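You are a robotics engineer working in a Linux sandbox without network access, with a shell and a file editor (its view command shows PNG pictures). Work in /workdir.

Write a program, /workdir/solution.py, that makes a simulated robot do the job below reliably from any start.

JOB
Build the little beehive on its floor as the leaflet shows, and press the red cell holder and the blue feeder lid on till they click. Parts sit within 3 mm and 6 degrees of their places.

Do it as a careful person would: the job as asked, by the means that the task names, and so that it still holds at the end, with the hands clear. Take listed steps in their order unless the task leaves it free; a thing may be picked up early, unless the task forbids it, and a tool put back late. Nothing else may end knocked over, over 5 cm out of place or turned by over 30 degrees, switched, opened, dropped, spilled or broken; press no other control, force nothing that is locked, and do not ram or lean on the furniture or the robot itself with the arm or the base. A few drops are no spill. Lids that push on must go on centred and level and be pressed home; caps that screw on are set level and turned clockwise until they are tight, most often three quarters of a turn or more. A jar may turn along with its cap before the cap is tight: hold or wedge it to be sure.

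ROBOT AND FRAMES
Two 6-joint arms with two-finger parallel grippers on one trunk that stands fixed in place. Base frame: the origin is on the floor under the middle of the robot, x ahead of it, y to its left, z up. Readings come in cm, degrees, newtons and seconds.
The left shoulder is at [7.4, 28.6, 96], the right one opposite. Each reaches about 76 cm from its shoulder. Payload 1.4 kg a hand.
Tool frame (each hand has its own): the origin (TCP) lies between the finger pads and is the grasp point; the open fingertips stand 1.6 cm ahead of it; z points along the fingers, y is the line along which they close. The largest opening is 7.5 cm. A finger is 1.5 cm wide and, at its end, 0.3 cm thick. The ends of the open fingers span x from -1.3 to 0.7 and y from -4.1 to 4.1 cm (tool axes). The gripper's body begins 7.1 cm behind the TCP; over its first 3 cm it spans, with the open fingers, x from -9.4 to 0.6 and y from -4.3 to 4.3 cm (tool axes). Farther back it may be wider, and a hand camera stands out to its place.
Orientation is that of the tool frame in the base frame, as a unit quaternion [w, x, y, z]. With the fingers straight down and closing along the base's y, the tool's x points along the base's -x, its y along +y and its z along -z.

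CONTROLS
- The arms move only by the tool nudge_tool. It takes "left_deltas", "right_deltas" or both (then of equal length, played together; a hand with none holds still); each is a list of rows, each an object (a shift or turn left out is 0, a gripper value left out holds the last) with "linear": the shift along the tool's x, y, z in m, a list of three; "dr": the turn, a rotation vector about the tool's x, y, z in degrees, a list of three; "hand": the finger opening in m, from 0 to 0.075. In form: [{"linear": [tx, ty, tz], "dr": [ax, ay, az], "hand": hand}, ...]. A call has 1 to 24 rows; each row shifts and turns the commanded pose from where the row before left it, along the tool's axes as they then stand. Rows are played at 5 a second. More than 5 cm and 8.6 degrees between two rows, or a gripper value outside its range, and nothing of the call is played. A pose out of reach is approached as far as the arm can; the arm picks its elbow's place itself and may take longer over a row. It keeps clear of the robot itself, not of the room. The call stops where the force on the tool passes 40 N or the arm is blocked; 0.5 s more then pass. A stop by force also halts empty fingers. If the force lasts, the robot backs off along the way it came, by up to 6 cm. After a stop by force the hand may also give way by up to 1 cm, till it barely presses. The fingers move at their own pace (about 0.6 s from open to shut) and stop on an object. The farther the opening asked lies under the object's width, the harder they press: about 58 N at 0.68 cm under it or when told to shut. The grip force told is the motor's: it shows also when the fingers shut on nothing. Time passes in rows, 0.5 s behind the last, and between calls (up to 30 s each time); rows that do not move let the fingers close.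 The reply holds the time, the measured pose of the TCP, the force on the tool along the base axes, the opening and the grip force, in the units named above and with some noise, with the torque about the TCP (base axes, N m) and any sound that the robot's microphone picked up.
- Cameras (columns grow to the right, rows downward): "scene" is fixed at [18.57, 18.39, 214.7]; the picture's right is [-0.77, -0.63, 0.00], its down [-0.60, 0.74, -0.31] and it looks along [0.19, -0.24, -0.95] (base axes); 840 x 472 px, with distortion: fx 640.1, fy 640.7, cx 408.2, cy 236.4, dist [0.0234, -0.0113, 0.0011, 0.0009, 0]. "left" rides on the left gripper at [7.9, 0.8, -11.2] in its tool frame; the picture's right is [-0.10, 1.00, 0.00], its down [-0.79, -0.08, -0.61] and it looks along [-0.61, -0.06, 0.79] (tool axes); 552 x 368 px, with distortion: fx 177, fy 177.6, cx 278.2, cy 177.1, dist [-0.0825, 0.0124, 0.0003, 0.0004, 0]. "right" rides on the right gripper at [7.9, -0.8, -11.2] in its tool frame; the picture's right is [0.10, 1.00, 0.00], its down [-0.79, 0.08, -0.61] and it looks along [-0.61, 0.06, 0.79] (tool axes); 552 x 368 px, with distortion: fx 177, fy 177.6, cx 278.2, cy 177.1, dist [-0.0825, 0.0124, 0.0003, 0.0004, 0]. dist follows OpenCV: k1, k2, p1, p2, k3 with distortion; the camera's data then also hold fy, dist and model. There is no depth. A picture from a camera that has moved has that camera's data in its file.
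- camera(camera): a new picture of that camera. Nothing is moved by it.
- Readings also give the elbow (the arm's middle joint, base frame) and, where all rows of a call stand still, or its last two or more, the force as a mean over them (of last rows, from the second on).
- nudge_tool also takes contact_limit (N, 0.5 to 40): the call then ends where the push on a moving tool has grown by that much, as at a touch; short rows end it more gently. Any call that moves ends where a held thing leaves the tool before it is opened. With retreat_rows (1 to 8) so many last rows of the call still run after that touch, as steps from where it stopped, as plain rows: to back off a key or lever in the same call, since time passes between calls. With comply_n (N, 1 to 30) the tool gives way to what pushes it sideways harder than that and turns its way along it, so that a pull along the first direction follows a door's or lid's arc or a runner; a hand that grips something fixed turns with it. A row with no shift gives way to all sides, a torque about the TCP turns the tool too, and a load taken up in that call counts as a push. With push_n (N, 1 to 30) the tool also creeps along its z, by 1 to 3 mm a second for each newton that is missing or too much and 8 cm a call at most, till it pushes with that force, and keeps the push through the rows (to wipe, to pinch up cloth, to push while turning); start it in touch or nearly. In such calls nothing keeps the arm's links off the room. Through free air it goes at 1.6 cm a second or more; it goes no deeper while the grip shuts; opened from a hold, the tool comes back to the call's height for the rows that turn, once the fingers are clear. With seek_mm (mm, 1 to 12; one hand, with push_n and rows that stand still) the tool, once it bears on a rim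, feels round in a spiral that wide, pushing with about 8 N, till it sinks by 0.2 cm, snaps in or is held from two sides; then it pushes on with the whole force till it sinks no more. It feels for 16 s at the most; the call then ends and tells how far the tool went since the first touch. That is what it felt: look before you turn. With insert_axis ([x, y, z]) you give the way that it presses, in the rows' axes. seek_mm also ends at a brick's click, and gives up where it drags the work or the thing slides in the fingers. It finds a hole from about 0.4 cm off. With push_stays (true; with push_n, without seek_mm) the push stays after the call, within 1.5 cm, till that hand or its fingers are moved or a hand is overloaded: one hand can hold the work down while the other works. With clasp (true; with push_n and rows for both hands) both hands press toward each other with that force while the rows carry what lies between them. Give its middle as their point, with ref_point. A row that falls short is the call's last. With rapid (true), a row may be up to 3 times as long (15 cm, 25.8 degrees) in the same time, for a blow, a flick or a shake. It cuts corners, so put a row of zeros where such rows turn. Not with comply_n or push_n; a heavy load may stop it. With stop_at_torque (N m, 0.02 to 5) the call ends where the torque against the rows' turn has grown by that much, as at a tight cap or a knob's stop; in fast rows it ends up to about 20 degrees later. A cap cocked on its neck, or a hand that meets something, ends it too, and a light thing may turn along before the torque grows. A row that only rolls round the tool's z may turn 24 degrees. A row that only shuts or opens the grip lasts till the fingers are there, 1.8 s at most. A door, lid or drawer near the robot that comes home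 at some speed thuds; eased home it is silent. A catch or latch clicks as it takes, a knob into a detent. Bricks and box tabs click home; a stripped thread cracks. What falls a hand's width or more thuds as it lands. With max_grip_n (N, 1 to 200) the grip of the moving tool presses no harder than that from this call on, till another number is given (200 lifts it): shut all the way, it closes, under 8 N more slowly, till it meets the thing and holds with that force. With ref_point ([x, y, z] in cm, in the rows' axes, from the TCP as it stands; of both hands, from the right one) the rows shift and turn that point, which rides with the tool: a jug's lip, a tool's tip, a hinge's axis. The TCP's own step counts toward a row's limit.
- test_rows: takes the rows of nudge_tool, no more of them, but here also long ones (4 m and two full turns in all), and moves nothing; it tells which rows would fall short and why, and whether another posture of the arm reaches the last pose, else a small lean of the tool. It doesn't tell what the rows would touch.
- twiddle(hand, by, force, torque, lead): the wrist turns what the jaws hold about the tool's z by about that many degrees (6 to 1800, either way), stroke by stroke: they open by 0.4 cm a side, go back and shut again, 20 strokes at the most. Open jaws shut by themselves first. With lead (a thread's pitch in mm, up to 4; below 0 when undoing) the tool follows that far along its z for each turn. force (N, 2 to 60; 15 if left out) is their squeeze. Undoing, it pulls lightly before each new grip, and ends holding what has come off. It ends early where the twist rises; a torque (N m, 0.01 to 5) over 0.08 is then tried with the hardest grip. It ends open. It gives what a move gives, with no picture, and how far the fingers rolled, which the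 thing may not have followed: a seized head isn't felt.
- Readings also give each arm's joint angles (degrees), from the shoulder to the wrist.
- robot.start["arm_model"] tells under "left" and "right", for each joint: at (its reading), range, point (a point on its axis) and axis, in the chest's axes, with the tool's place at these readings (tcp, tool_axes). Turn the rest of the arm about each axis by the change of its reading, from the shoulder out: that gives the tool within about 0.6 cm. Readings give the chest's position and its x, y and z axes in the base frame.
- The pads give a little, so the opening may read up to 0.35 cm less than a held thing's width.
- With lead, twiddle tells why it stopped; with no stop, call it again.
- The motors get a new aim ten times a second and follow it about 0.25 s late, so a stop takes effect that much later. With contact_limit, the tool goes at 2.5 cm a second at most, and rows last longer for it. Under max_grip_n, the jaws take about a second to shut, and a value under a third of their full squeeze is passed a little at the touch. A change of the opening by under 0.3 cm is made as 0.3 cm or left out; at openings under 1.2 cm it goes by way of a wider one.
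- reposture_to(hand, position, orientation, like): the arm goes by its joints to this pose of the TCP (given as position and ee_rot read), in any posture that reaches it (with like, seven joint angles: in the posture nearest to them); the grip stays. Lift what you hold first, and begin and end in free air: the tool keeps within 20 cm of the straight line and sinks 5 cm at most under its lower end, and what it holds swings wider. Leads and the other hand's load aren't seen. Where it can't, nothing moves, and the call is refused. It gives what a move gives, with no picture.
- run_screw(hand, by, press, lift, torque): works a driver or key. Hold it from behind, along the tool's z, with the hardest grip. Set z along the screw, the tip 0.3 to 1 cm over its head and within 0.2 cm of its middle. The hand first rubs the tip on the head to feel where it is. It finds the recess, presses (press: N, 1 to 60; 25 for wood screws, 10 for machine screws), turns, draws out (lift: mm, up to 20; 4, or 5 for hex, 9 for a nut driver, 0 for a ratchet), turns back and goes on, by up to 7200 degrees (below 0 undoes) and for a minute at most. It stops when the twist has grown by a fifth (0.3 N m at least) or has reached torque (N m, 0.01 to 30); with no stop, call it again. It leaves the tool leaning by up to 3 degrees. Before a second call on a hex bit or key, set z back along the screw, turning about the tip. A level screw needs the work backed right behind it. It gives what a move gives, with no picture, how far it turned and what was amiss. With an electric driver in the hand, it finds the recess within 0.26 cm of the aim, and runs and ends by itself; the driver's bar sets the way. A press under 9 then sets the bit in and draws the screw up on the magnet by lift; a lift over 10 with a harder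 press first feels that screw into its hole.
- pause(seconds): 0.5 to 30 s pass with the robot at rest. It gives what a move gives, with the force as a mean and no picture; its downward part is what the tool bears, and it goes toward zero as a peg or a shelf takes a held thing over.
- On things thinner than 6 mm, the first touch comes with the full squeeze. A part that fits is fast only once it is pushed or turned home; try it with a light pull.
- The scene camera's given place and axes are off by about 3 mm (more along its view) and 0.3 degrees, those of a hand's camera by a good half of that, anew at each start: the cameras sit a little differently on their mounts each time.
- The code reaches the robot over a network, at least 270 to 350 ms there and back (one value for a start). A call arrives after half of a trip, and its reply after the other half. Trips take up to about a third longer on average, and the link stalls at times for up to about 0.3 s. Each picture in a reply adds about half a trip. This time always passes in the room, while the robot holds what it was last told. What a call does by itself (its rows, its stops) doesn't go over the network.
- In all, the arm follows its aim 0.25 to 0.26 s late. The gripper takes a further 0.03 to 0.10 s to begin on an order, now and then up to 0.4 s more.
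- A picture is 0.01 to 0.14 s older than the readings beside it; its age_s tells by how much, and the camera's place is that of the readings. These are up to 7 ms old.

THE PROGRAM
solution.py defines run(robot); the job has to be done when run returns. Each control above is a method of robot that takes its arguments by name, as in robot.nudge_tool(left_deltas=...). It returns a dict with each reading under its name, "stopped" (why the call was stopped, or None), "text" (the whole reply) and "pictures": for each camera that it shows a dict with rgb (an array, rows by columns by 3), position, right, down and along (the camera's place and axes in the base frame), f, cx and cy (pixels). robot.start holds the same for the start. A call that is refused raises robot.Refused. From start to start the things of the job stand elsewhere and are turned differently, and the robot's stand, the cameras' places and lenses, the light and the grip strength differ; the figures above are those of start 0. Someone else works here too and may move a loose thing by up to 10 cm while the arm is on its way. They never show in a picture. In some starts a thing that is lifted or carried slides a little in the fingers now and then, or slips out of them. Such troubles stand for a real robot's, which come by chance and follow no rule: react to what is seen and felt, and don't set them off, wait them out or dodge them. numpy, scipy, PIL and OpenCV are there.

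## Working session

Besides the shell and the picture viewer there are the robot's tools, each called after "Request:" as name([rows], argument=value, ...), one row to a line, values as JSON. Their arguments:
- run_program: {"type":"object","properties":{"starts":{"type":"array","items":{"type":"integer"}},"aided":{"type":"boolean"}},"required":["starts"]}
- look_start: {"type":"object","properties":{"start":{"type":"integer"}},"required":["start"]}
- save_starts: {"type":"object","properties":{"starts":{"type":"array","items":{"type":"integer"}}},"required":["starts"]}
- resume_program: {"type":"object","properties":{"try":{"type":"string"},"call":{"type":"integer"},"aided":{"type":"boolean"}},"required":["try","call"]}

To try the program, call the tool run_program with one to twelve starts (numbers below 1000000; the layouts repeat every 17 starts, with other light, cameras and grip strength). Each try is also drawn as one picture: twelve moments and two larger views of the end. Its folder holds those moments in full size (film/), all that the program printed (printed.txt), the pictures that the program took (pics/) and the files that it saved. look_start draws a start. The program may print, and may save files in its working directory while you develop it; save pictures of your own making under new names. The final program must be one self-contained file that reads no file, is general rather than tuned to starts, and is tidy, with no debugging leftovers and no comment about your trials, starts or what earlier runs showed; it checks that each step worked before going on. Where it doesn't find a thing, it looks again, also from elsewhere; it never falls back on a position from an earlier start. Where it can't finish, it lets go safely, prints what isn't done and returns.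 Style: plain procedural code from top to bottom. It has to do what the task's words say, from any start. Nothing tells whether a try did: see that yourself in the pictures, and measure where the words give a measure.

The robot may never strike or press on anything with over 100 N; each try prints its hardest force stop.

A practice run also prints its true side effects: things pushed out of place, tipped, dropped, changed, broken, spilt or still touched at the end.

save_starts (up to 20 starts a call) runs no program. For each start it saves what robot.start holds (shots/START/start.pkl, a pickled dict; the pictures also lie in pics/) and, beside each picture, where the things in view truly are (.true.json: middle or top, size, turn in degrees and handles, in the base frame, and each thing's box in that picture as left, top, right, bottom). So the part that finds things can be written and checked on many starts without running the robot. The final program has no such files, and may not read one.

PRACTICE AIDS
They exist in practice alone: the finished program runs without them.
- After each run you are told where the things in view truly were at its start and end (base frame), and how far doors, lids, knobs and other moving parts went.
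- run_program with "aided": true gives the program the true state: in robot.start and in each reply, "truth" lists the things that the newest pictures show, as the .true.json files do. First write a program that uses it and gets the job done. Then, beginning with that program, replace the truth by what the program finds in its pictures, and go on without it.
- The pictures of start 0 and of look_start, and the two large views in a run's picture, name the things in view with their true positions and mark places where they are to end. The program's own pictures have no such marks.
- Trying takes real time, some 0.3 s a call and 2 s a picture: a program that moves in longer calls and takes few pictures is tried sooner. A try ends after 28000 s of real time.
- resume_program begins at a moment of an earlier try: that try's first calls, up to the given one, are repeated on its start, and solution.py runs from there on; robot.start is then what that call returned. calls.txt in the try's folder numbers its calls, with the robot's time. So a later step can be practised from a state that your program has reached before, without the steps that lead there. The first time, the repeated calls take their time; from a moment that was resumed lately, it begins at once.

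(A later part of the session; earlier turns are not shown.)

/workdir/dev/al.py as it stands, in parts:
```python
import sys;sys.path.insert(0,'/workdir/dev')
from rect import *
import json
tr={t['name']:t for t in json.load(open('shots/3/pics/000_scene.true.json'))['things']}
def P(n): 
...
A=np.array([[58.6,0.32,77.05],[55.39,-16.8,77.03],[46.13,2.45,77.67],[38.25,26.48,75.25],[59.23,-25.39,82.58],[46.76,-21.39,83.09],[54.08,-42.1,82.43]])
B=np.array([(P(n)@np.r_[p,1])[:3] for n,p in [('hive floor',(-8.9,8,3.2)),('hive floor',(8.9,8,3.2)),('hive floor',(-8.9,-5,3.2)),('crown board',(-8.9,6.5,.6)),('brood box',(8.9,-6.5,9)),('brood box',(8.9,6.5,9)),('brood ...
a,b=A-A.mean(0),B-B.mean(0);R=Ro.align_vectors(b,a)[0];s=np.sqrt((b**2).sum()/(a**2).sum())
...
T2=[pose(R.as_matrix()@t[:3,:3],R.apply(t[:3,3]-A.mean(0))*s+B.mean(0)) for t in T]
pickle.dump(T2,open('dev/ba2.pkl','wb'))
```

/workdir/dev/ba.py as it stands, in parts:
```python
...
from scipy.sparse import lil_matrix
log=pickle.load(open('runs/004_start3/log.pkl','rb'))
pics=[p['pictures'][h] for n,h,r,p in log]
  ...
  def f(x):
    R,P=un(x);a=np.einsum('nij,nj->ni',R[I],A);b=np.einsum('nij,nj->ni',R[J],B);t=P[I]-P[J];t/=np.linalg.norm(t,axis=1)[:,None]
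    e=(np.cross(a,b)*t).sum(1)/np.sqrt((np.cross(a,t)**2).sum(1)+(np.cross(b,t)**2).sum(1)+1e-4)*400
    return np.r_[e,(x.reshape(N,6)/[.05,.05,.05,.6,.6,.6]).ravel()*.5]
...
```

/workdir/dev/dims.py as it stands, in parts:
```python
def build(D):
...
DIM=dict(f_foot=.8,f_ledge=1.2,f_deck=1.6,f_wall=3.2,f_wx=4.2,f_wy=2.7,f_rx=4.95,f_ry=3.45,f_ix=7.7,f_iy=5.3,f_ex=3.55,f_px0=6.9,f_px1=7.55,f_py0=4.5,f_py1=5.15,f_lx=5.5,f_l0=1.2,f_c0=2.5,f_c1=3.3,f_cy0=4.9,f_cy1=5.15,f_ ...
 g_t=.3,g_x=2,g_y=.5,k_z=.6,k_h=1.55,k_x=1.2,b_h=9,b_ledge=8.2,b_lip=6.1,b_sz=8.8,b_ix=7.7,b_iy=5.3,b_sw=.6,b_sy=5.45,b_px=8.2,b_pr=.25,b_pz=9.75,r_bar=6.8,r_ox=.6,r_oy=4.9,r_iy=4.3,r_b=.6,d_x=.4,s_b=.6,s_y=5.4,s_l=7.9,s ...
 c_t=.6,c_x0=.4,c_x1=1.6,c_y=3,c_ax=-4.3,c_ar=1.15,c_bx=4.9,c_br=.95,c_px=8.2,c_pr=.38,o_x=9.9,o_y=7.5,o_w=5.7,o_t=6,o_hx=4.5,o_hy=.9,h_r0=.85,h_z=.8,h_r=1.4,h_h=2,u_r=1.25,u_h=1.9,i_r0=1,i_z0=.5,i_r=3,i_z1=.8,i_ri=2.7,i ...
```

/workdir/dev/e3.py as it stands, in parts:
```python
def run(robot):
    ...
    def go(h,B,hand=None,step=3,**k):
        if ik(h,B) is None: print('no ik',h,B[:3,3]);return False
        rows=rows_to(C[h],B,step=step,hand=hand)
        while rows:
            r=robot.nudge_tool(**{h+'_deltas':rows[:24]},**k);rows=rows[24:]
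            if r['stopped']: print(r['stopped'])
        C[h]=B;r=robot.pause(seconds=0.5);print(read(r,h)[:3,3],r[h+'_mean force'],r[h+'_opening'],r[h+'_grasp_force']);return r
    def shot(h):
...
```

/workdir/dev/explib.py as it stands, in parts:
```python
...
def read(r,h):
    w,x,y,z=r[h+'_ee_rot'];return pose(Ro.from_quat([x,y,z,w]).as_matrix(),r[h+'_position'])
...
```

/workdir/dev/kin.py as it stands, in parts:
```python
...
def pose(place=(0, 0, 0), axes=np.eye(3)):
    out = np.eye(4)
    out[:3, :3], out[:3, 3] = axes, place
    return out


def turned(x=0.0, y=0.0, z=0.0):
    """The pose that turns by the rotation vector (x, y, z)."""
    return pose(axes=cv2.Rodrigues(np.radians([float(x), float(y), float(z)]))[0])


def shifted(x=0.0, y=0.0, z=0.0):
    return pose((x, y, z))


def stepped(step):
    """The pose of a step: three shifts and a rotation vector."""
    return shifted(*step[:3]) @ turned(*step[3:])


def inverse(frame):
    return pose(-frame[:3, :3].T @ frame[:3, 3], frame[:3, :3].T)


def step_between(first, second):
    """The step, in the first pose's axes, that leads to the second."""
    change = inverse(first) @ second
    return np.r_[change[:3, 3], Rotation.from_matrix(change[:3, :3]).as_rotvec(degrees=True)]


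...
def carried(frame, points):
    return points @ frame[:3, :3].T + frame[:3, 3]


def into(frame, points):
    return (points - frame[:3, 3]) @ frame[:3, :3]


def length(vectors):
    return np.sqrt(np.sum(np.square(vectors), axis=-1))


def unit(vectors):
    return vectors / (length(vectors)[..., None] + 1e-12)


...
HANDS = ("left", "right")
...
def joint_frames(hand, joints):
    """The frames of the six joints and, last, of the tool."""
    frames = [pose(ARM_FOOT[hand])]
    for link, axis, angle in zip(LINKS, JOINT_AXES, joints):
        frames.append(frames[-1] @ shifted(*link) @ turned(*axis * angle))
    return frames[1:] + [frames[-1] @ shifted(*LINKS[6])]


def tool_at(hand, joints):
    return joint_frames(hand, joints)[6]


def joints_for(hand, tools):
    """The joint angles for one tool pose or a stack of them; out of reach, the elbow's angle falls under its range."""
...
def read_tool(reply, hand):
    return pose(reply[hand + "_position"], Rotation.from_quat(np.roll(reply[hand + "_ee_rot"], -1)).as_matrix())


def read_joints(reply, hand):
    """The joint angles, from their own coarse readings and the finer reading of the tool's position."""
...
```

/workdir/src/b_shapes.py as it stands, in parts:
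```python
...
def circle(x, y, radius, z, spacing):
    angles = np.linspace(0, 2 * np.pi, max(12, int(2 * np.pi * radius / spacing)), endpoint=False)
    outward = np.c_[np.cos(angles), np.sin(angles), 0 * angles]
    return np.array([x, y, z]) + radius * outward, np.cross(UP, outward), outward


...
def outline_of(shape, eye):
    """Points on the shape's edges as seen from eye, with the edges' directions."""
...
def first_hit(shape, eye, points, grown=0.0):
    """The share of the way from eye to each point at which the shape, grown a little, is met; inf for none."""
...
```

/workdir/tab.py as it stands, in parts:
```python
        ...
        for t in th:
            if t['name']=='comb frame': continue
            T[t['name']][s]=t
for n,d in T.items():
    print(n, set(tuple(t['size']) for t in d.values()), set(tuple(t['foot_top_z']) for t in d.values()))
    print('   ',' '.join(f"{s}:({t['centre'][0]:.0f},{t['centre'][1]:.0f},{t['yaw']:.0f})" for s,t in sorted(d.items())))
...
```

View /workdir/v/s1.png

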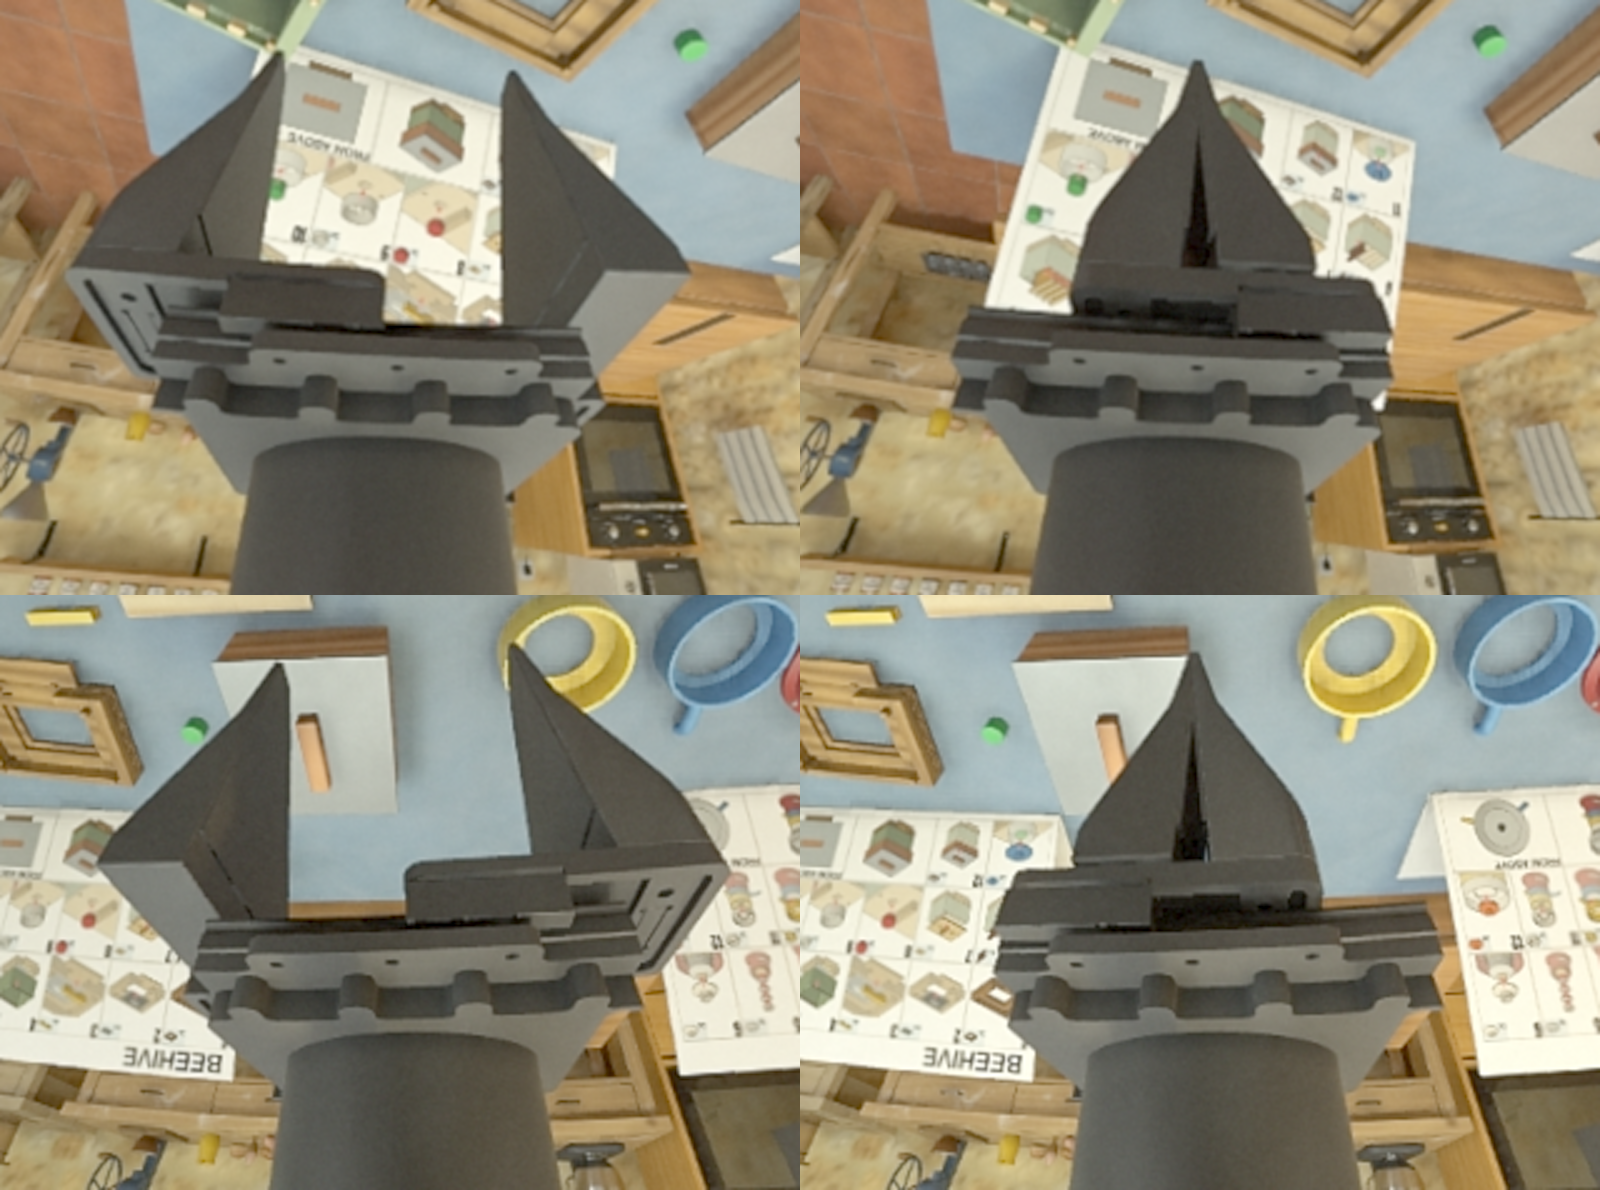

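View /workdir/v/s2.png

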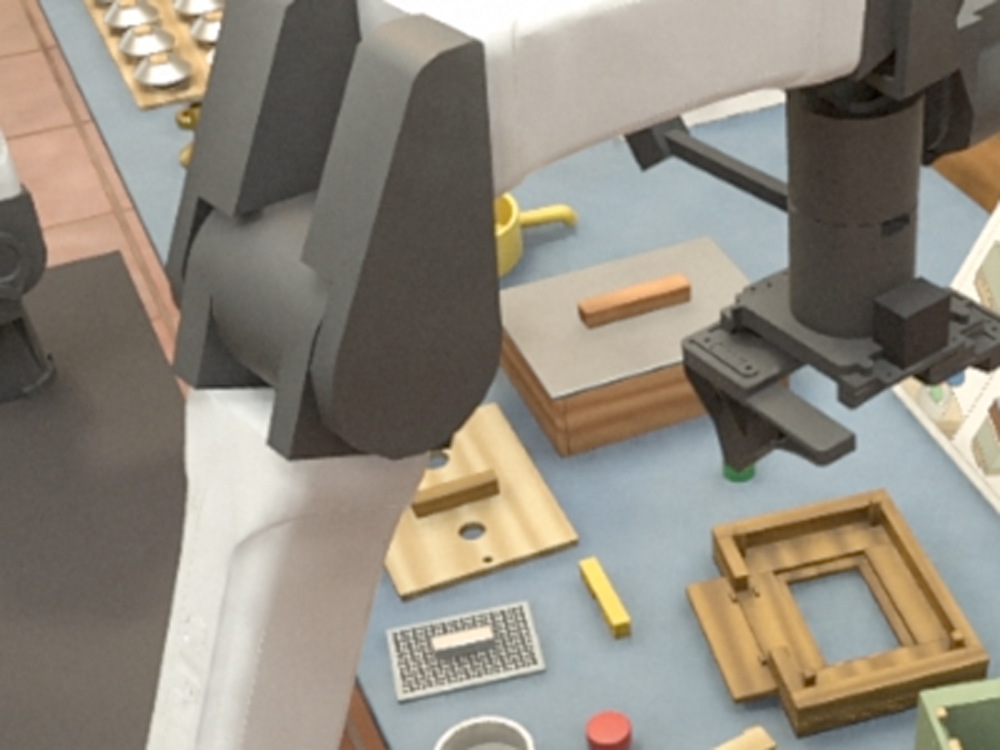

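```bash
cd /workdir; python3 - <<'E'
import pickle,numpy as np,glob,sys,cv2
sys.path.insert(0,'dev');from kin import *
np.set_printoptions(precision=2,suppress=True,linewidth=170)
st=pickle.load(open('shots/3/start.pkl','rb'))
def cp(p): return pose(p['position'],Rotation.from_matrix(np.stack([p['right'],p['down'],p['along']],1)).as_matrix())
def ray(h,u,v):
    p=st['pictures'][h];M=inverse(read_tool(st,h))@cp(p)
    K=np.array([[p['f'],0,p['cx']],[0,p['fy'],p['cy']],[0,0,1]])
    x=cv2.undistortPointsIter(np.array([[[120+(u%800+.5)/2.5-.5,130+(v%595+.5)/2.5-.5]]]),K,p['dist'],None,None,(3,50,1e-9)).ravel()
    return M[:3,3],unit(M[:3,:3]@np.r_[x,1])
def tri(h,s,a,b):
    A=np.zeros((3,3));B=np.zeros(3)
    for (c,d),o in((ray(h,*a),3.755),(ray(h,*b),0)):
        c=c-[0,s*o,0];M=np.eye(3)-np.outer(d,d);A+=M;B+=M@c
    return np.linalg.solve(A,B)
def ony(h,y,a):
    c,d=ray(h,*a);return c+d*(y-c[1])/d[1]
for s in range(5):
  s_=pickle.load(open(f'shots/{s}/start.pkl','rb'))
  print([ (inverse(read_tool(s_,h))@cp(s_['pictures'][h]))[:3,3] for h in HANDS])
print('tip',tri('right',-1,(278,52),(1196,61)),tri('right',1,(513,70),(1201,61)),tri('left',-1,(279,663),(1190,654)),tri('left',1,(515,645),(1195,653)))
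print('shoulder',tri('right',-1,(68,270),(1073,292)),tri('right',1,(690,272),(1316,264)),tri('left',-1,(98,860),(1074,857)),tri('left',1,(728,868),(1322,890)))
print('bulge',tri('right',-1,(112,198),(1090,213)),tri('right',1,(675,243),(1308,238)),tri('left',1,(690,798),(1302,812)))
print('neck',tri('right',-1,(240,100),(1178,110)),tri('right',1,(545,118),(1218,105)))
print('inner',tri('right',-1,(200,215),(1185,235)),tri('left',1,(597,808),(1203,820)))
print('rack',tri('right',-1,(383,275),(1378,282)),tri('right',-1,(385,325),(1390,330)))
print('far edge',ony('right',-3.755,(283,70)),ony('right',-3.755,(260,260)),ony('right',3.755,(503,85)),ony('right',3.755,(500,322)),ony('left',-3.755,(289,690)),ony('left',-3.755,(289,915)),ony('left',3.755,(529,850)))
print('near edge',ony('right',-3.755,(215,185)),ony('right',3.755,(570,180)),ony('left',3.755,(570,745)))
E
```

```text
[array([  7.83,   0.82, -11.22]), array([  7.93,  -0.73, -11.2 ])]
[array([  8.  ,   0.81, -11.21]), array([  7.95,  -0.82, -11.16])]
[array([  7.86,   0.81, -11.21]), array([  7.92,  -0.76, -11.19])]
[array([  7.94,   0.74, -11.23]), array([  7.82,  -0.8 , -11.17])]
[array([  7.96,   0.69, -11.21]), array([  7.88,  -0.75, -11.14])]
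tip [ 0.62 -0.09  1.11] [0.5  0.09 1.39] [ 0.63 -0.18  1.49] [0.93 0.02 0.91]
shoulder [ 0.46 -2.28 -6.91] [ 0.6   2.27 -6.19] [ 0.92 -2.3  -6.27] [ 0.57  2.26 -7.01]
bulge [ 0.48 -2.29 -5.15] [ 0.67  2.21 -5.57] [ 0.92  2.15 -5.57]
neck [ 0.56 -0.58 -1.48] [ 0.46  0.55 -1.02]
inner [ 0.54 -0.3  -5.51] [ 1.05  0.2  -5.72]
rack [ 0.62  3.43 -6.55] [ 0.36  3.5  -7.37]
far edge [-0.14 -3.76  1.25] [-3.92 -3.75 -3.42] [-0.28  3.75  1.68] [-5.15  3.75 -4.35] [-0.27 -3.75  1.2 ] [-4.57 -3.75 -4.56] [-4.2   3.75 -3.  ]
near edge [ 1.14 -3.75 -5.14] [ 1.18  3.75 -4.33] [ 1.51  3.75 -4.42]
```

```bash
cd /workdir && cat > src/d_world.py <<'E'


# -------------------------------------------------------------------------------------------------------------- world
# WORLD holds what the program believes: each body's pose, relative to its parent where it has one. A held part is a
# child of its hand, and a part that is built in is a child of the part that carries it.

WORLD = {}
ARMS = {hand: {} for hand in HANDS}
RANDOM = np.random.default_rng(0)


def where(name):
    body = WORLD[name]
    return body["pose"] if body["parent"] is None else where(body["parent"]) @ body["pose"]


def put(name, frame, parent=None):
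    WORLD[name] = {"parent": parent, "pose": frame if parent is None else inverse(where(parent)) @ frame}


def lineage(name):
    return [] if name is None else [name] + lineage(WORLD[name]["parent"])


def things():
    return [name for name in WORLD if name in SHAPES]


def corners(x, y, z):
    return np.array(list(itertools.product(x, y, z)), float)


def make_hull(points):
    hull = ConvexHull(points)
    return {"corners": points[hull.vertices], "planes": np.unique(np.round(hull.equations, 4), axis=0),
            "faces": points[hull.simplices]}


# The hand in the tool's axes; a finger as it stands on the side of +y with the grip shut.
FINGER_NECK = corners((-2.6, 0.65), (0, 0.58), (-1.2,))
FINGER_HULLS = [make_hull(np.vstack([corners((-0.35, 0.65), (0, 0.2), (1.6,)), FINGER_NECK])),
                make_hull(np.vstack([FINGER_NECK, corners((-6.0, 0.65), (0, 2.3), (-5.4,)),
                                     corners((-7.5, 0.65), (0, 2.3), (-7.2,))]))]
PALM_HULLS = [make_hull(corners((-9.4, 0.65), (-4.3, 4.3), (-10.1, -6.4))),
              make_hull(corners((-7.4, -1.4), (-3.0, 3.0), (-19.0, -10.1)))]
CAMERA_HULLS = [make_hull(corners((6.8, 10.2), (-2.2, 2.2), (-13.6, -10.0))),
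                make_hull(corners((-1.4, 8.0), (-1.2, 1.2), (-14.5, -12.0)))]
LINK_HULLS = {1: make_hull(corners((-4.5, 4.5), (-5.0, 5.0), (-4.0, 31.0))),
              2: make_hull(corners((-9.5, -2.0), (-4.0, 4.0), (-4.0, 28.0))),
              3: make_hull(corners((-8.5, 3.5), (-3.5, 3.5), (-3.0, 10.5)))}


def robot_hulls(hand, with_camera=True):
    """The arm's convex pieces, each with its pose."""
    tool, half = where(hand), ARMS[hand]["opening"] / 2
    frames = joint_frames(hand, ARMS[hand]["joints"])
    pieces = [(hull, frames[index]) for index, hull in LINK_HULLS.items()]
    pieces += [(hull, tool) for hull in PALM_HULLS + (CAMERA_HULLS if with_camera else [])]
    return pieces + [(hull, tool @ np.diag([1, side, 1, 1]) @ shifted(y=half))
                     for hull in FINGER_HULLS for side in (-1, 1)]


def hull_hides(hull, eye, points, grown):
    normals, offsets = hull["planes"][:, :3], hull["planes"][:, 3] - grown
    rates = (points - eye) @ normals.T
    shares = -(normals @ eye + offsets) / np.where(np.abs(rates) < 1e-9, 1e-9, rates)
    return np.where(rates < 0, shares, 0).max(axis=1) < np.minimum(np.where(rates >= 0, shares, 1).min(axis=1), 1)


def robot_hides(camera, points):
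    eye = where(camera)[:3, 3]
    hidden = np.zeros(len(points), bool)
    for hand in HANDS:
        own = hand in lineage(camera)
        for hull, frame in robot_hulls(hand, with_camera=not own):
            hidden |= hull_hides(hull, into(frame, eye), into(frame, points), 0.15 if own else 0.4)
    return hidden


def things_hide(camera, points, names):
    eye = where(camera)[:3, 3]
    hidden = np.zeros(len(points), bool)
    for name in names:
        frame = where(name)
        hidden |= first_hit(SHAPES[name], into(frame, eye), into(frame, points), -0.02) < 1
    return hidden
E
cat > src/e_fit.py <<'E'


# ------------------------------------------------------------------------------------- fitting the shapes to pictures

PROFILE_STEP = 0.5      # pixels between the samples across an edge
EDGE_NOISE = 1.0        # pixels


def make_view(camera, picture):
    image = np.ascontiguousarray(picture["rgb"][..., :3], np.float32)
    lens = (picture["f"], picture.get("fy", picture["f"]), picture["cx"], picture["cy"], *picture.get("dist", [0] * 5))
    return {"camera": camera + " camera", "image": image, "soft": cv2.GaussianBlur(image, (0, 0), 0.6), "lens": lens}


def camera_pose(picture):
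    axes = np.transpose([picture["right"], picture["down"], picture["along"]])
    return pose(picture["position"], Rotation.from_matrix(axes).as_matrix())


def project(view, points):
    """The pixels of points in the base frame, and whether they lie in the picture."""
    fx, fy, cx, cy, k1, k2, p1, p2, k3 = view["lens"]
    local = into(where(view["camera"]), points)
    depth = np.maximum(local[..., 2], 1e-3)
    x, y = np.clip(local[..., 0] / depth, -3, 3), np.clip(local[..., 1] / depth, -3, 3)
    square = x * x + y * y
    radial = 1 + square * (k1 + square * (k2 + square * k3))
    u = cx + fx * (x * radial + 2 * p1 * x * y + p2 * (square + 2 * x * x))
    v = cy + fy * (y * radial + 2 * p2 * x * y + p1 * (square + 2 * y * y))
    rows, columns = view["image"].shape[:2]
    inside = (local[..., 2] > 1) & (u > 2) & (u < columns - 3) & (v > 2) & (v < rows - 3)
    return np.stack([u, v], axis=-1), inside & (square < 1.5 * (cx ** 2 + cy ** 2) / fx ** 2)


def colours_at(image, pixels):
    """The picture's values at rows of pixels."""
    return cv2.remap(image, pixels.astype(np.float32), None, cv2.INTER_CUBIC, borderMode=cv2.BORDER_REPLICATE)


def visible_edges(view, names):
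    """The points on these bodies' edges that the view should show, each in its body's own frame."""
    eye = where(view["camera"])[:3, 3]
    edges = {}
    for name in names:
        frame = where(name)
        points, along = outline_of(OUTLINES[name], into(frame, eye))
        world = carried(frame, points)
        pixels, inside = project(view, world)
        run = length(project(view, world + along @ frame[:3, :3].T * 0.25)[0] - pixels)
        keep = np.flatnonzero(inside & (np.cumsum(np.minimum(run / 2, 1)) % 1 < run / 2))
        if name in SHAPES:
            keep = keep[~things_hide(view["camera"], world[keep], things())]
            keep = keep[~robot_hides(view["camera"], world[keep])]
        if len(keep):
            edges[name] = points[keep], along[keep]
    return edges


def measure_edges(view, edges, reach):
    """For each edge point: how its pixel moves across the edge, and the picture's edges within reach of it."""
    world = np.vstack([carried(where(name), points) for name, (points, _) in edges.items()])
    along = np.vstack([along @ where(name)[:3, :3].T for name, (_, along) in edges.items()])
    pixels = project(view, world)[0]
    motion = np.stack([project(view, world + 0.01 * axis)[0] - pixels for axis in np.eye(3)], axis=-1) / 0.01
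    tangent = unit(np.einsum("nij,nj->ni", motion, along))
    normal = tangent[:, ::-1] * (1, -1)
    offsets = np.arange(-reach - 1, reach + 1.1, PROFILE_STEP)
    across = pixels[:, None] + offsets[:, None] * normal[:, None]
    profile = sum(colours_at(view["soft"], across + shift * tangent[:, None]) for shift in (-1.2, 0, 1.2)) / 3
    slope = length(profile[:, 2:] - profile[:, :-2]) / (2 * PROFILE_STEP)
    before, middle, after = slope[:, :-2], slope[:, 1:-1], slope[:, 2:]
    contrast = middle / (length(profile[:, 2:-2]) + 50)
    quality = np.where((middle > before) & (middle >= after) & (contrast > 0.015), contrast / (contrast + 0.06), 0)
    exact = offsets[2:-2] + PROFILE_STEP * (after - before) / np.maximum(4 * middle - 2 * before - 2 * after, 1e-6)
    best = np.argsort(-quality, axis=1)[:, :max(3, int(reach * 0.6))]
    return {"camera": view["camera"], "world": world, "push": np.einsum("ni,nij->nj", normal, motion),
            "owner": np.concatenate([[name] * len(points) for name, (points, _) in edges.items()]),
            "offset": np.take_along_axis(exact, best, 1), "quality": np.take_along_axis(quality, best, 1)}


def edge_rates(found, name):
    """How far each edge point moves across its edge, in pixels, for each unit of a step of this body."""
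    frame = where(name)
    moved = [owner for owner in set(found["owner"]) if name in lineage(owner)]
    sign = np.isin(found["owner"], moved).astype(float) - (name in lineage(found["camera"]))
    push = found["push"] @ frame[:3, :3] * sign[:, None]
    return np.c_[push, np.radians(np.cross(into(frame, found["world"]), push))]


def nearest_edges(offset, quality, expected, gate):
    """For expected offsets, with any number of leading axes: the likeliest edge's offset and its weight."""
    weight = quality / (1 + ((offset - expected[..., None]) / gate) ** 2) ** 2
    best = weight.argmax(axis=-1)[..., None]
    return np.take_along_axis(offset + 0 * weight, best, -1)[..., 0], np.take_along_axis(weight, best, -1)[..., 0]


def lock_on(views, names, body, spread, tries=150):
    """Moves one body to the best of many local fits, begun at random within its spread."""
    edges = [(view, visible_edges(view, names)) for view in views]
    edges = [(view, seen) for view, seen in edges if seen]
    rates = [edge_rates(measure_edges(view, seen, 2), body) * spread for view, seen in edges]
    if not edges or np.count_nonzero(length(np.vstack(rates))) < 12:
        return
    rates = np.vstack(rates)
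    used = RANDOM.permutation(np.flatnonzero(length(rates)))[:400]
    reach = int(np.clip(2.5 * np.percentile(length(rates[used]), 80) + 3, 5, 30))
    found = [measure_edges(view, seen, reach) for view, seen in edges]
    offset, quality = (np.vstack([part[key] for part in found])[used] for key in ("offset", "quality"))
    rates = rates[used]
    grid = np.arange(-reach - 6, reach + 6.1, 0.25)
    squares = (rates[:, :, None] * rates[:, None]).reshape(-1, 36)
    steps = RANDOM.normal(size=(tries, 6)) * np.linspace(0, 1.4, tries)[:, None] ** 0.5
    for gate in (4.0, 2.5, 1.5):
        targets, weights = nearest_edges(offset, quality, grid[:, None] + 0 * offset[:, 0], gate)
        for _ in range(4):
            cells = np.clip(np.rint((steps @ rates.T - grid[0]) / 0.25), 0, len(grid) - 1).astype(int)
            target, weight = (np.take_along_axis(table, cells, 0) for table in (targets, weights))
            normal = (weight @ squares).reshape(-1, 6, 6) + np.eye(6) * gate ** 2
            steps = np.linalg.solve(normal, ((weight * target) @ rates)[..., None])[..., 0]
    best = np.argmax(weight.sum(axis=1) - (0.3 + len(used) / 300) * np.sum(steps ** 2, axis=1))
    WORLD[body]["pose"] = WORLD[body]["pose"] @ stepped(steps[best] * spread)


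def refine(views, names, spreads, expected):
    """Fits all bodies in spreads together, each held toward its expected pose. Returns for each name how many edge
    points should show and what share of them does."""
    bodies = list(spreads)
    scale = np.concatenate([spreads[body] for body in bodies])
    tally = {name: np.zeros(2) for name in names}
    for gates in ((2.0, 1.5, 1.2), (1.2, 1.0, 1.0, 1.0)):
        edges = [(view, visible_edges(view, names)) for view in views]
        found = [measure_edges(view, seen, 4) for view, seen in edges if seen]
        if not found:
            return {name: (0, 0.0) for name in names}
        rates = np.vstack([np.hstack([edge_rates(part, body) for body in bodies]) for part in found]) * scale
        offset, quality = (np.vstack([part[key] for part in found]) for key in ("offset", "quality"))
        strayed = np.concatenate([step_between(expected[body], WORLD[body]["pose"]) for body in bodies]) / scale
        step = np.zeros(len(scale))
        for gate in gates:
            target, weight = nearest_edges(offset, quality, rates @ step, gate)
            weighted = rates.T * weight / EDGE_NOISE ** 2
            step = np.linalg.solve(weighted @ rates + np.eye(len(scale)), weighted @ target - strayed)
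        for body, change in zip(bodies, (step * scale).reshape(-1, 6)):
            WORLD[body]["pose"] = WORLD[body]["pose"] @ stepped(change)
    owner = np.concatenate([part["owner"] for part in found])
    matched = ((np.abs(offset - (rates @ step)[:, None]) < 0.8) & (quality > 0)).any(axis=1)
    return {name: (np.sum(owner == name), matched[owner == name].sum() / max(1, np.sum(owner == name)))
            for name in names}
E
cat > dev/core.py <<'E'
import sys,glob,pickle,json,time
sys.path.insert(0,'/workdir/dev')
for f in ('a_geometry','b_shapes','c_arm','d_world','e_fit'): exec(compile(open(f'/workdir/src/{f}.py').read(),f,'exec'))
exec(open('/workdir/dev/dims.py').read())
np.set_printoptions(precision=2,suppress=True,linewidth=170)
TN={'hive floor':'floor','floor grille':'grille','entrance block':'block','brood box':'box','dummy board':'dummy','crown board':'crown','feeder dish':'dish','feeder cup':'cup','hive roof':'roof','queen cell holder':'holder','feeder lid':'lid','frame stand':'stand'}
SHAPES={};OUTLINES={}
def setshapes(D):
    S=build(D)
    for i in range(4): S[f'frame {i+1}']=S['frame']
    SHAPES.update(S);OUTLINES.update(S)
def truth(th):
    out={};k=0
    for t in th:
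        n=TN.get(t['name'])
        if t['name']=='comb frame': k+=1;n=f'frame {k}'
        if n is None: continue
        out[n]=shifted(*t['centre'][:2],t['foot_top_z'][0])@turned(z=t['yaw'])@shifted(y=1.5*(n=='floor'))
    return out
def draw(view,names,sc=2,flip=True):
    im=cv2.resize(view['image'].astype(np.uint8)[...,::-1],None,fx=sc,fy=sc,interpolation=cv2.INTER_CUBIC)
    for n,(p,a) in visible_edges(view,names).items():
        for u in project(view,carried(where(n),p))[0]:
            cv2.circle(im,tuple(np.rint(((u+.5)*sc-.5)*8).astype(int).tolist()),5,(255,0,255),-1,cv2.LINE_AA,3)
    return np.ascontiguousarray(im[::-1,::-1]) if flip and 'scene' not in view['camera'] else im
def save(ims,nc,name='s'):
    H=max(i.shape[0] for i in ims);W=max(i.shape[1] for i in ims)
    ims=[np.pad(i,((0,H-i.shape[0]),(0,W-i.shape[1]),(0,0))) for i in ims]
    while len(ims)%nc: ims.append(ims[0]*0)
    cv2.imwrite(f'/workdir/v/{name}.png',np.vstack([np.hstack(ims[i:i+nc]) for i in range(0,len(ims),nc)]))
def setarm(r,st):
    for h in HANDS:
        ARMS[h].update(joints=read_joints(r,h),opening=r[h+'_opening']);put(h,tool_at(h,ARMS[h]['joints']))
        WORLD[h+' camera']={'parent':h,'pose':inverse(tool_at(h,read_joints(st,h)))@camera_pose(st['pictures'][h])}
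    put('scene camera',camera_pose(st['pictures']['scene']))
E
cat > dev/t.py <<'E'
from core import *
setshapes(DIM)
st=pickle.load(open('shots/3/start.pkl','rb'))
for n,T in truth(json.load(open('shots/3/pics/000_scene.true.json'))['things']).items(): put(n,T)
log=pickle.load(open('runs/004_start3/log.pkl','rb'));BA=pickle.load(open('dev/ba2.pkl','rb'))
ims=[];out={}
for i,(n,h,r,p) in enumerate(log[:-1]):
    if i<5: continue
    setarm(r,st);v=make_view(h,p['pictures'][h]);R0=where(h)
    put(h,BA[i]@inverse(WORLD[h+' camera']['pose']));E0=where(h)
    t=time.time();sp=np.array([.4,.4,.4,1,1,1])
    lock_on([v],things(),h,sp);t1=time.time()
    s=refine([v],things(),{h:sp},{h:E0})
    print(i,h,round(t1-t,2),round(time.time()-t1,2),step_between(E0,where(h)),joints_for(h,where(h))-ARMS[h]['joints'],round(sum(a*b for a,b in s.values())/sum(a for a,b in s.values()),2))
    out[i]=where(h)
    if i in (14,24,29,38): ims.append(draw(v,things(),1.6))
save(ims,2);pickle.dump(out,open('dev/p4.pkl','wb'))
E
python3 dev/t.py
```

```text
5 left 0.14 0.12 [-0.49 -0.16 -0.1   0.01  2.25 -0.29] [ 0.49 -0.   -0.29  1.03  1.12 -0.48] 0.65
6 left 0.13 0.14 [-0.37  0.   -0.22  0.74  1.6  -0.21] [ 0.95 -0.68  1.16 -0.4   1.57 -0.16] 0.7
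7 left 0.17 0.19 [-0.4   0.07 -0.71  0.95  2.56 -0.  ] [ 1.24  0.51 -0.38  0.6   0.96 -0.02] 0.71
8 left 0.13 0.15 [-0.32  0.01 -0.55  1.05  2.14  0.13] [ 1.37  0.68 -0.27  0.04  1.59  0.5 ] 0.61
9 left 0.15 0.17 [ 0.2   0.59 -1.04  2.11  1.38 -0.38] [ 1.49  0.71 -0.1   0.01  1.03  0.22] 0.72
10 left 0.11 0.14 [-0.12 -0.22 -0.53  0.53  1.62 -0.33] [ 1.01  0.1   0.17 -0.27  1.77 -0.42] 0.62
11 left 0.12 0.14 [-0.42 -0.23 -0.57  0.48  2.02 -0.28] [ 0.9   1.05 -0.62  0.29  1.85 -0.37] 0.61
12 left 0.13 0.16 [-0.6  -0.06 -0.64  0.37  2.16  0.04] [ 1.31  0.54 -0.64  0.75  1.06  0.1 ] 0.7
13 left 0.15 0.2 [-0.7   0.16 -0.12  0.58  1.12 -0.96] [ 1.19  0.68 -0.49  0.84  0.67 -0.07] 0.75
14 left 0.16 0.19 [-0.05  0.69 -0.39  1.94  1.99 -0.57] [1.36 0.58 0.18 0.24 0.99 0.21] 0.66
15 left 0.14 0.18 [-0.27  0.19 -0.54  0.66  1.8  -0.68] [ 0.75  0.61 -0.81  1.42  0.44 -0.11] 0.67
16 left 0.15 0.19 [-0.54  0.35 -0.42  1.24  2.74 -0.49] [ 0.86  0.96 -0.96  1.23  0.94 -0.02] 0.75
17 left 0.13 0.15 [-0.4   0.22 -0.18  0.7   2.29 -0.71] [ 0.57  0.27  0.13  0.43  0.84 -0.13] 0.61
18 left 0.13 0.13 [-0.07  0.16  0.07  1.06  1.59 -0.74] [ 0.49 -0.12  0.82 -0.55  0.57 -0.04] 0.54
19 left 0.14 0.16 [-0.49  0.41  0.09  1.09  2.87 -0.66] [ 0.97  1.46 -2.23  2.26  1.1  -0.1 ] 0.71
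20 left 0.14 0.17 [-1.03 -0.1  -0.59  0.33  2.16 -0.13] [ 1.05  0.34 -0.35  0.64  1.47 -0.03] 0.81
21 right 0.13 0.17 [ 0.01 -0.21 -0.16  0.04  0.21 -0.86] [ 0.63 -2.44  3.26 -2.51  0.99 -1.11] 0.7
22 right 0.11 0.14 [ 0.11  0.1  -0.48 -0.66  1.25 -0.66] [ 0.93 -4.53  8.38 -5.52  1.52 -1.17] 0.65
23 right 0.11 0.12 [ 0.08  0.21  0.13 -0.11  0.47 -0.68] [ 0.8  -2.    3.79 -2.92  1.54 -1.19] 0.64
24 right 0.15 0.14 [ 0.17  0.05 -0.42  0.04  0.73 -0.92] [ 0.98 -2.58  4.63 -3.47  1.99 -1.15] 0.61
25 right 0.11 0.14 [ 0.36  0.   -0.02 -0.05  0.28 -0.74] [ 0.85 -2.68  5.04 -4.03  1.4  -0.92] 0.57
26 right 0.12 0.14 [ 0.11 -0.11  0.16  0.1   0.04 -0.8 ] [ 0.62 -2.34  4.1  -3.08  1.37 -1.01] 0.57
27 right 0.14 0.21 [-0.11 -0.09  0.27 -0.74  0.73 -0.46] [ 0.89 -1.99  2.94 -2.53  0.67 -1.06] 0.67
28 right 0.13 0.15 [ 0.1  -0.16 -0.19  0.2   0.27 -0.74] [ 0.91 -2.39  3.76 -2.71  1.05 -0.93] 0.64
29 right 0.13 0.14 [-0.21 -0.29  0.18 -0.42  0.63 -0.64] [ 0.06 -1.94  2.87 -1.85  0.13 -1.42] 0.61
30 right 0.11 0.12 [-0.14 -0.26  0.12 -0.3   1.17 -0.46] [ 0.29 -1.22  1.52 -0.73  0.25 -1.23] 0.61
31 right 0.11 0.13 [-0.16 -0.26  0.08 -0.23  0.31 -0.65] [ 0.32 -2.16  3.28 -2.36  0.29 -1.3 ] 0.6
32 right 0.14 0.18 [ 0.29 -0.34  0.16 -0.26 -0.15 -1.11] [ 0.02 -2.61  3.86 -3.04  0.29 -1.52] 0.71
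33 right 0.15 0.19 [-0.06 -0.23 -0.16  0.34  0.14 -0.92] [ 0.74 -2.14  2.46 -2.    0.66 -1.28] 0.72
34 right 0.15 0.18 [ 0.01 -0.33 -0.18  0.3   0.2  -0.92] [ 0.63 -2.08  2.38 -1.97  0.81 -1.2 ] 0.71
35 right 0.12 0.16 [ 0.5  -0.33 -0.4  -1.55 -0.32 -0.96] [ 0.09 -1.72  1.42 -1.14  0.26 -1.58] 0.74
36 right 0.12 0.17 [-0.25 -0.23 -0.41  0.52  0.28 -0.78] [ 0.99 -1.67  1.42 -1.45  0.87 -0.8 ] 0.73
37 right 0.14 0.16 [ 0.18 -0.34 -0.26 -0.45  0.82 -0.75] [ 0.7  -1.64  2.25 -2.13  1.06 -0.86] 0.69
38 right 0.13 0.15 [ 0.27 -0.28 -0.12 -0.27  0.62 -0.75] [ 0.66 -1.64  2.62 -2.48  1.26 -0.96] 0.67
39 right 0.14 0.15 [ 0.42 -0.28 -0.24 -0.46  0.33 -0.81] [ 0.99 -1.31  2.11 -2.18  1.31 -0.78] 0.72
40 right 0.15 0.14 [ 0.13 -0.2  -0.55 -0.66  0.79 -0.44] [ 1.08 -1.32  1.79 -1.64  1.64 -1.04] 0.7
41 right 0.14 0.17 [ 0.04 -0.28 -0.21  0.04  0.8  -0.59] [ 1.2  -1.42  1.57 -1.57  1.13 -0.8 ] 0.74
```

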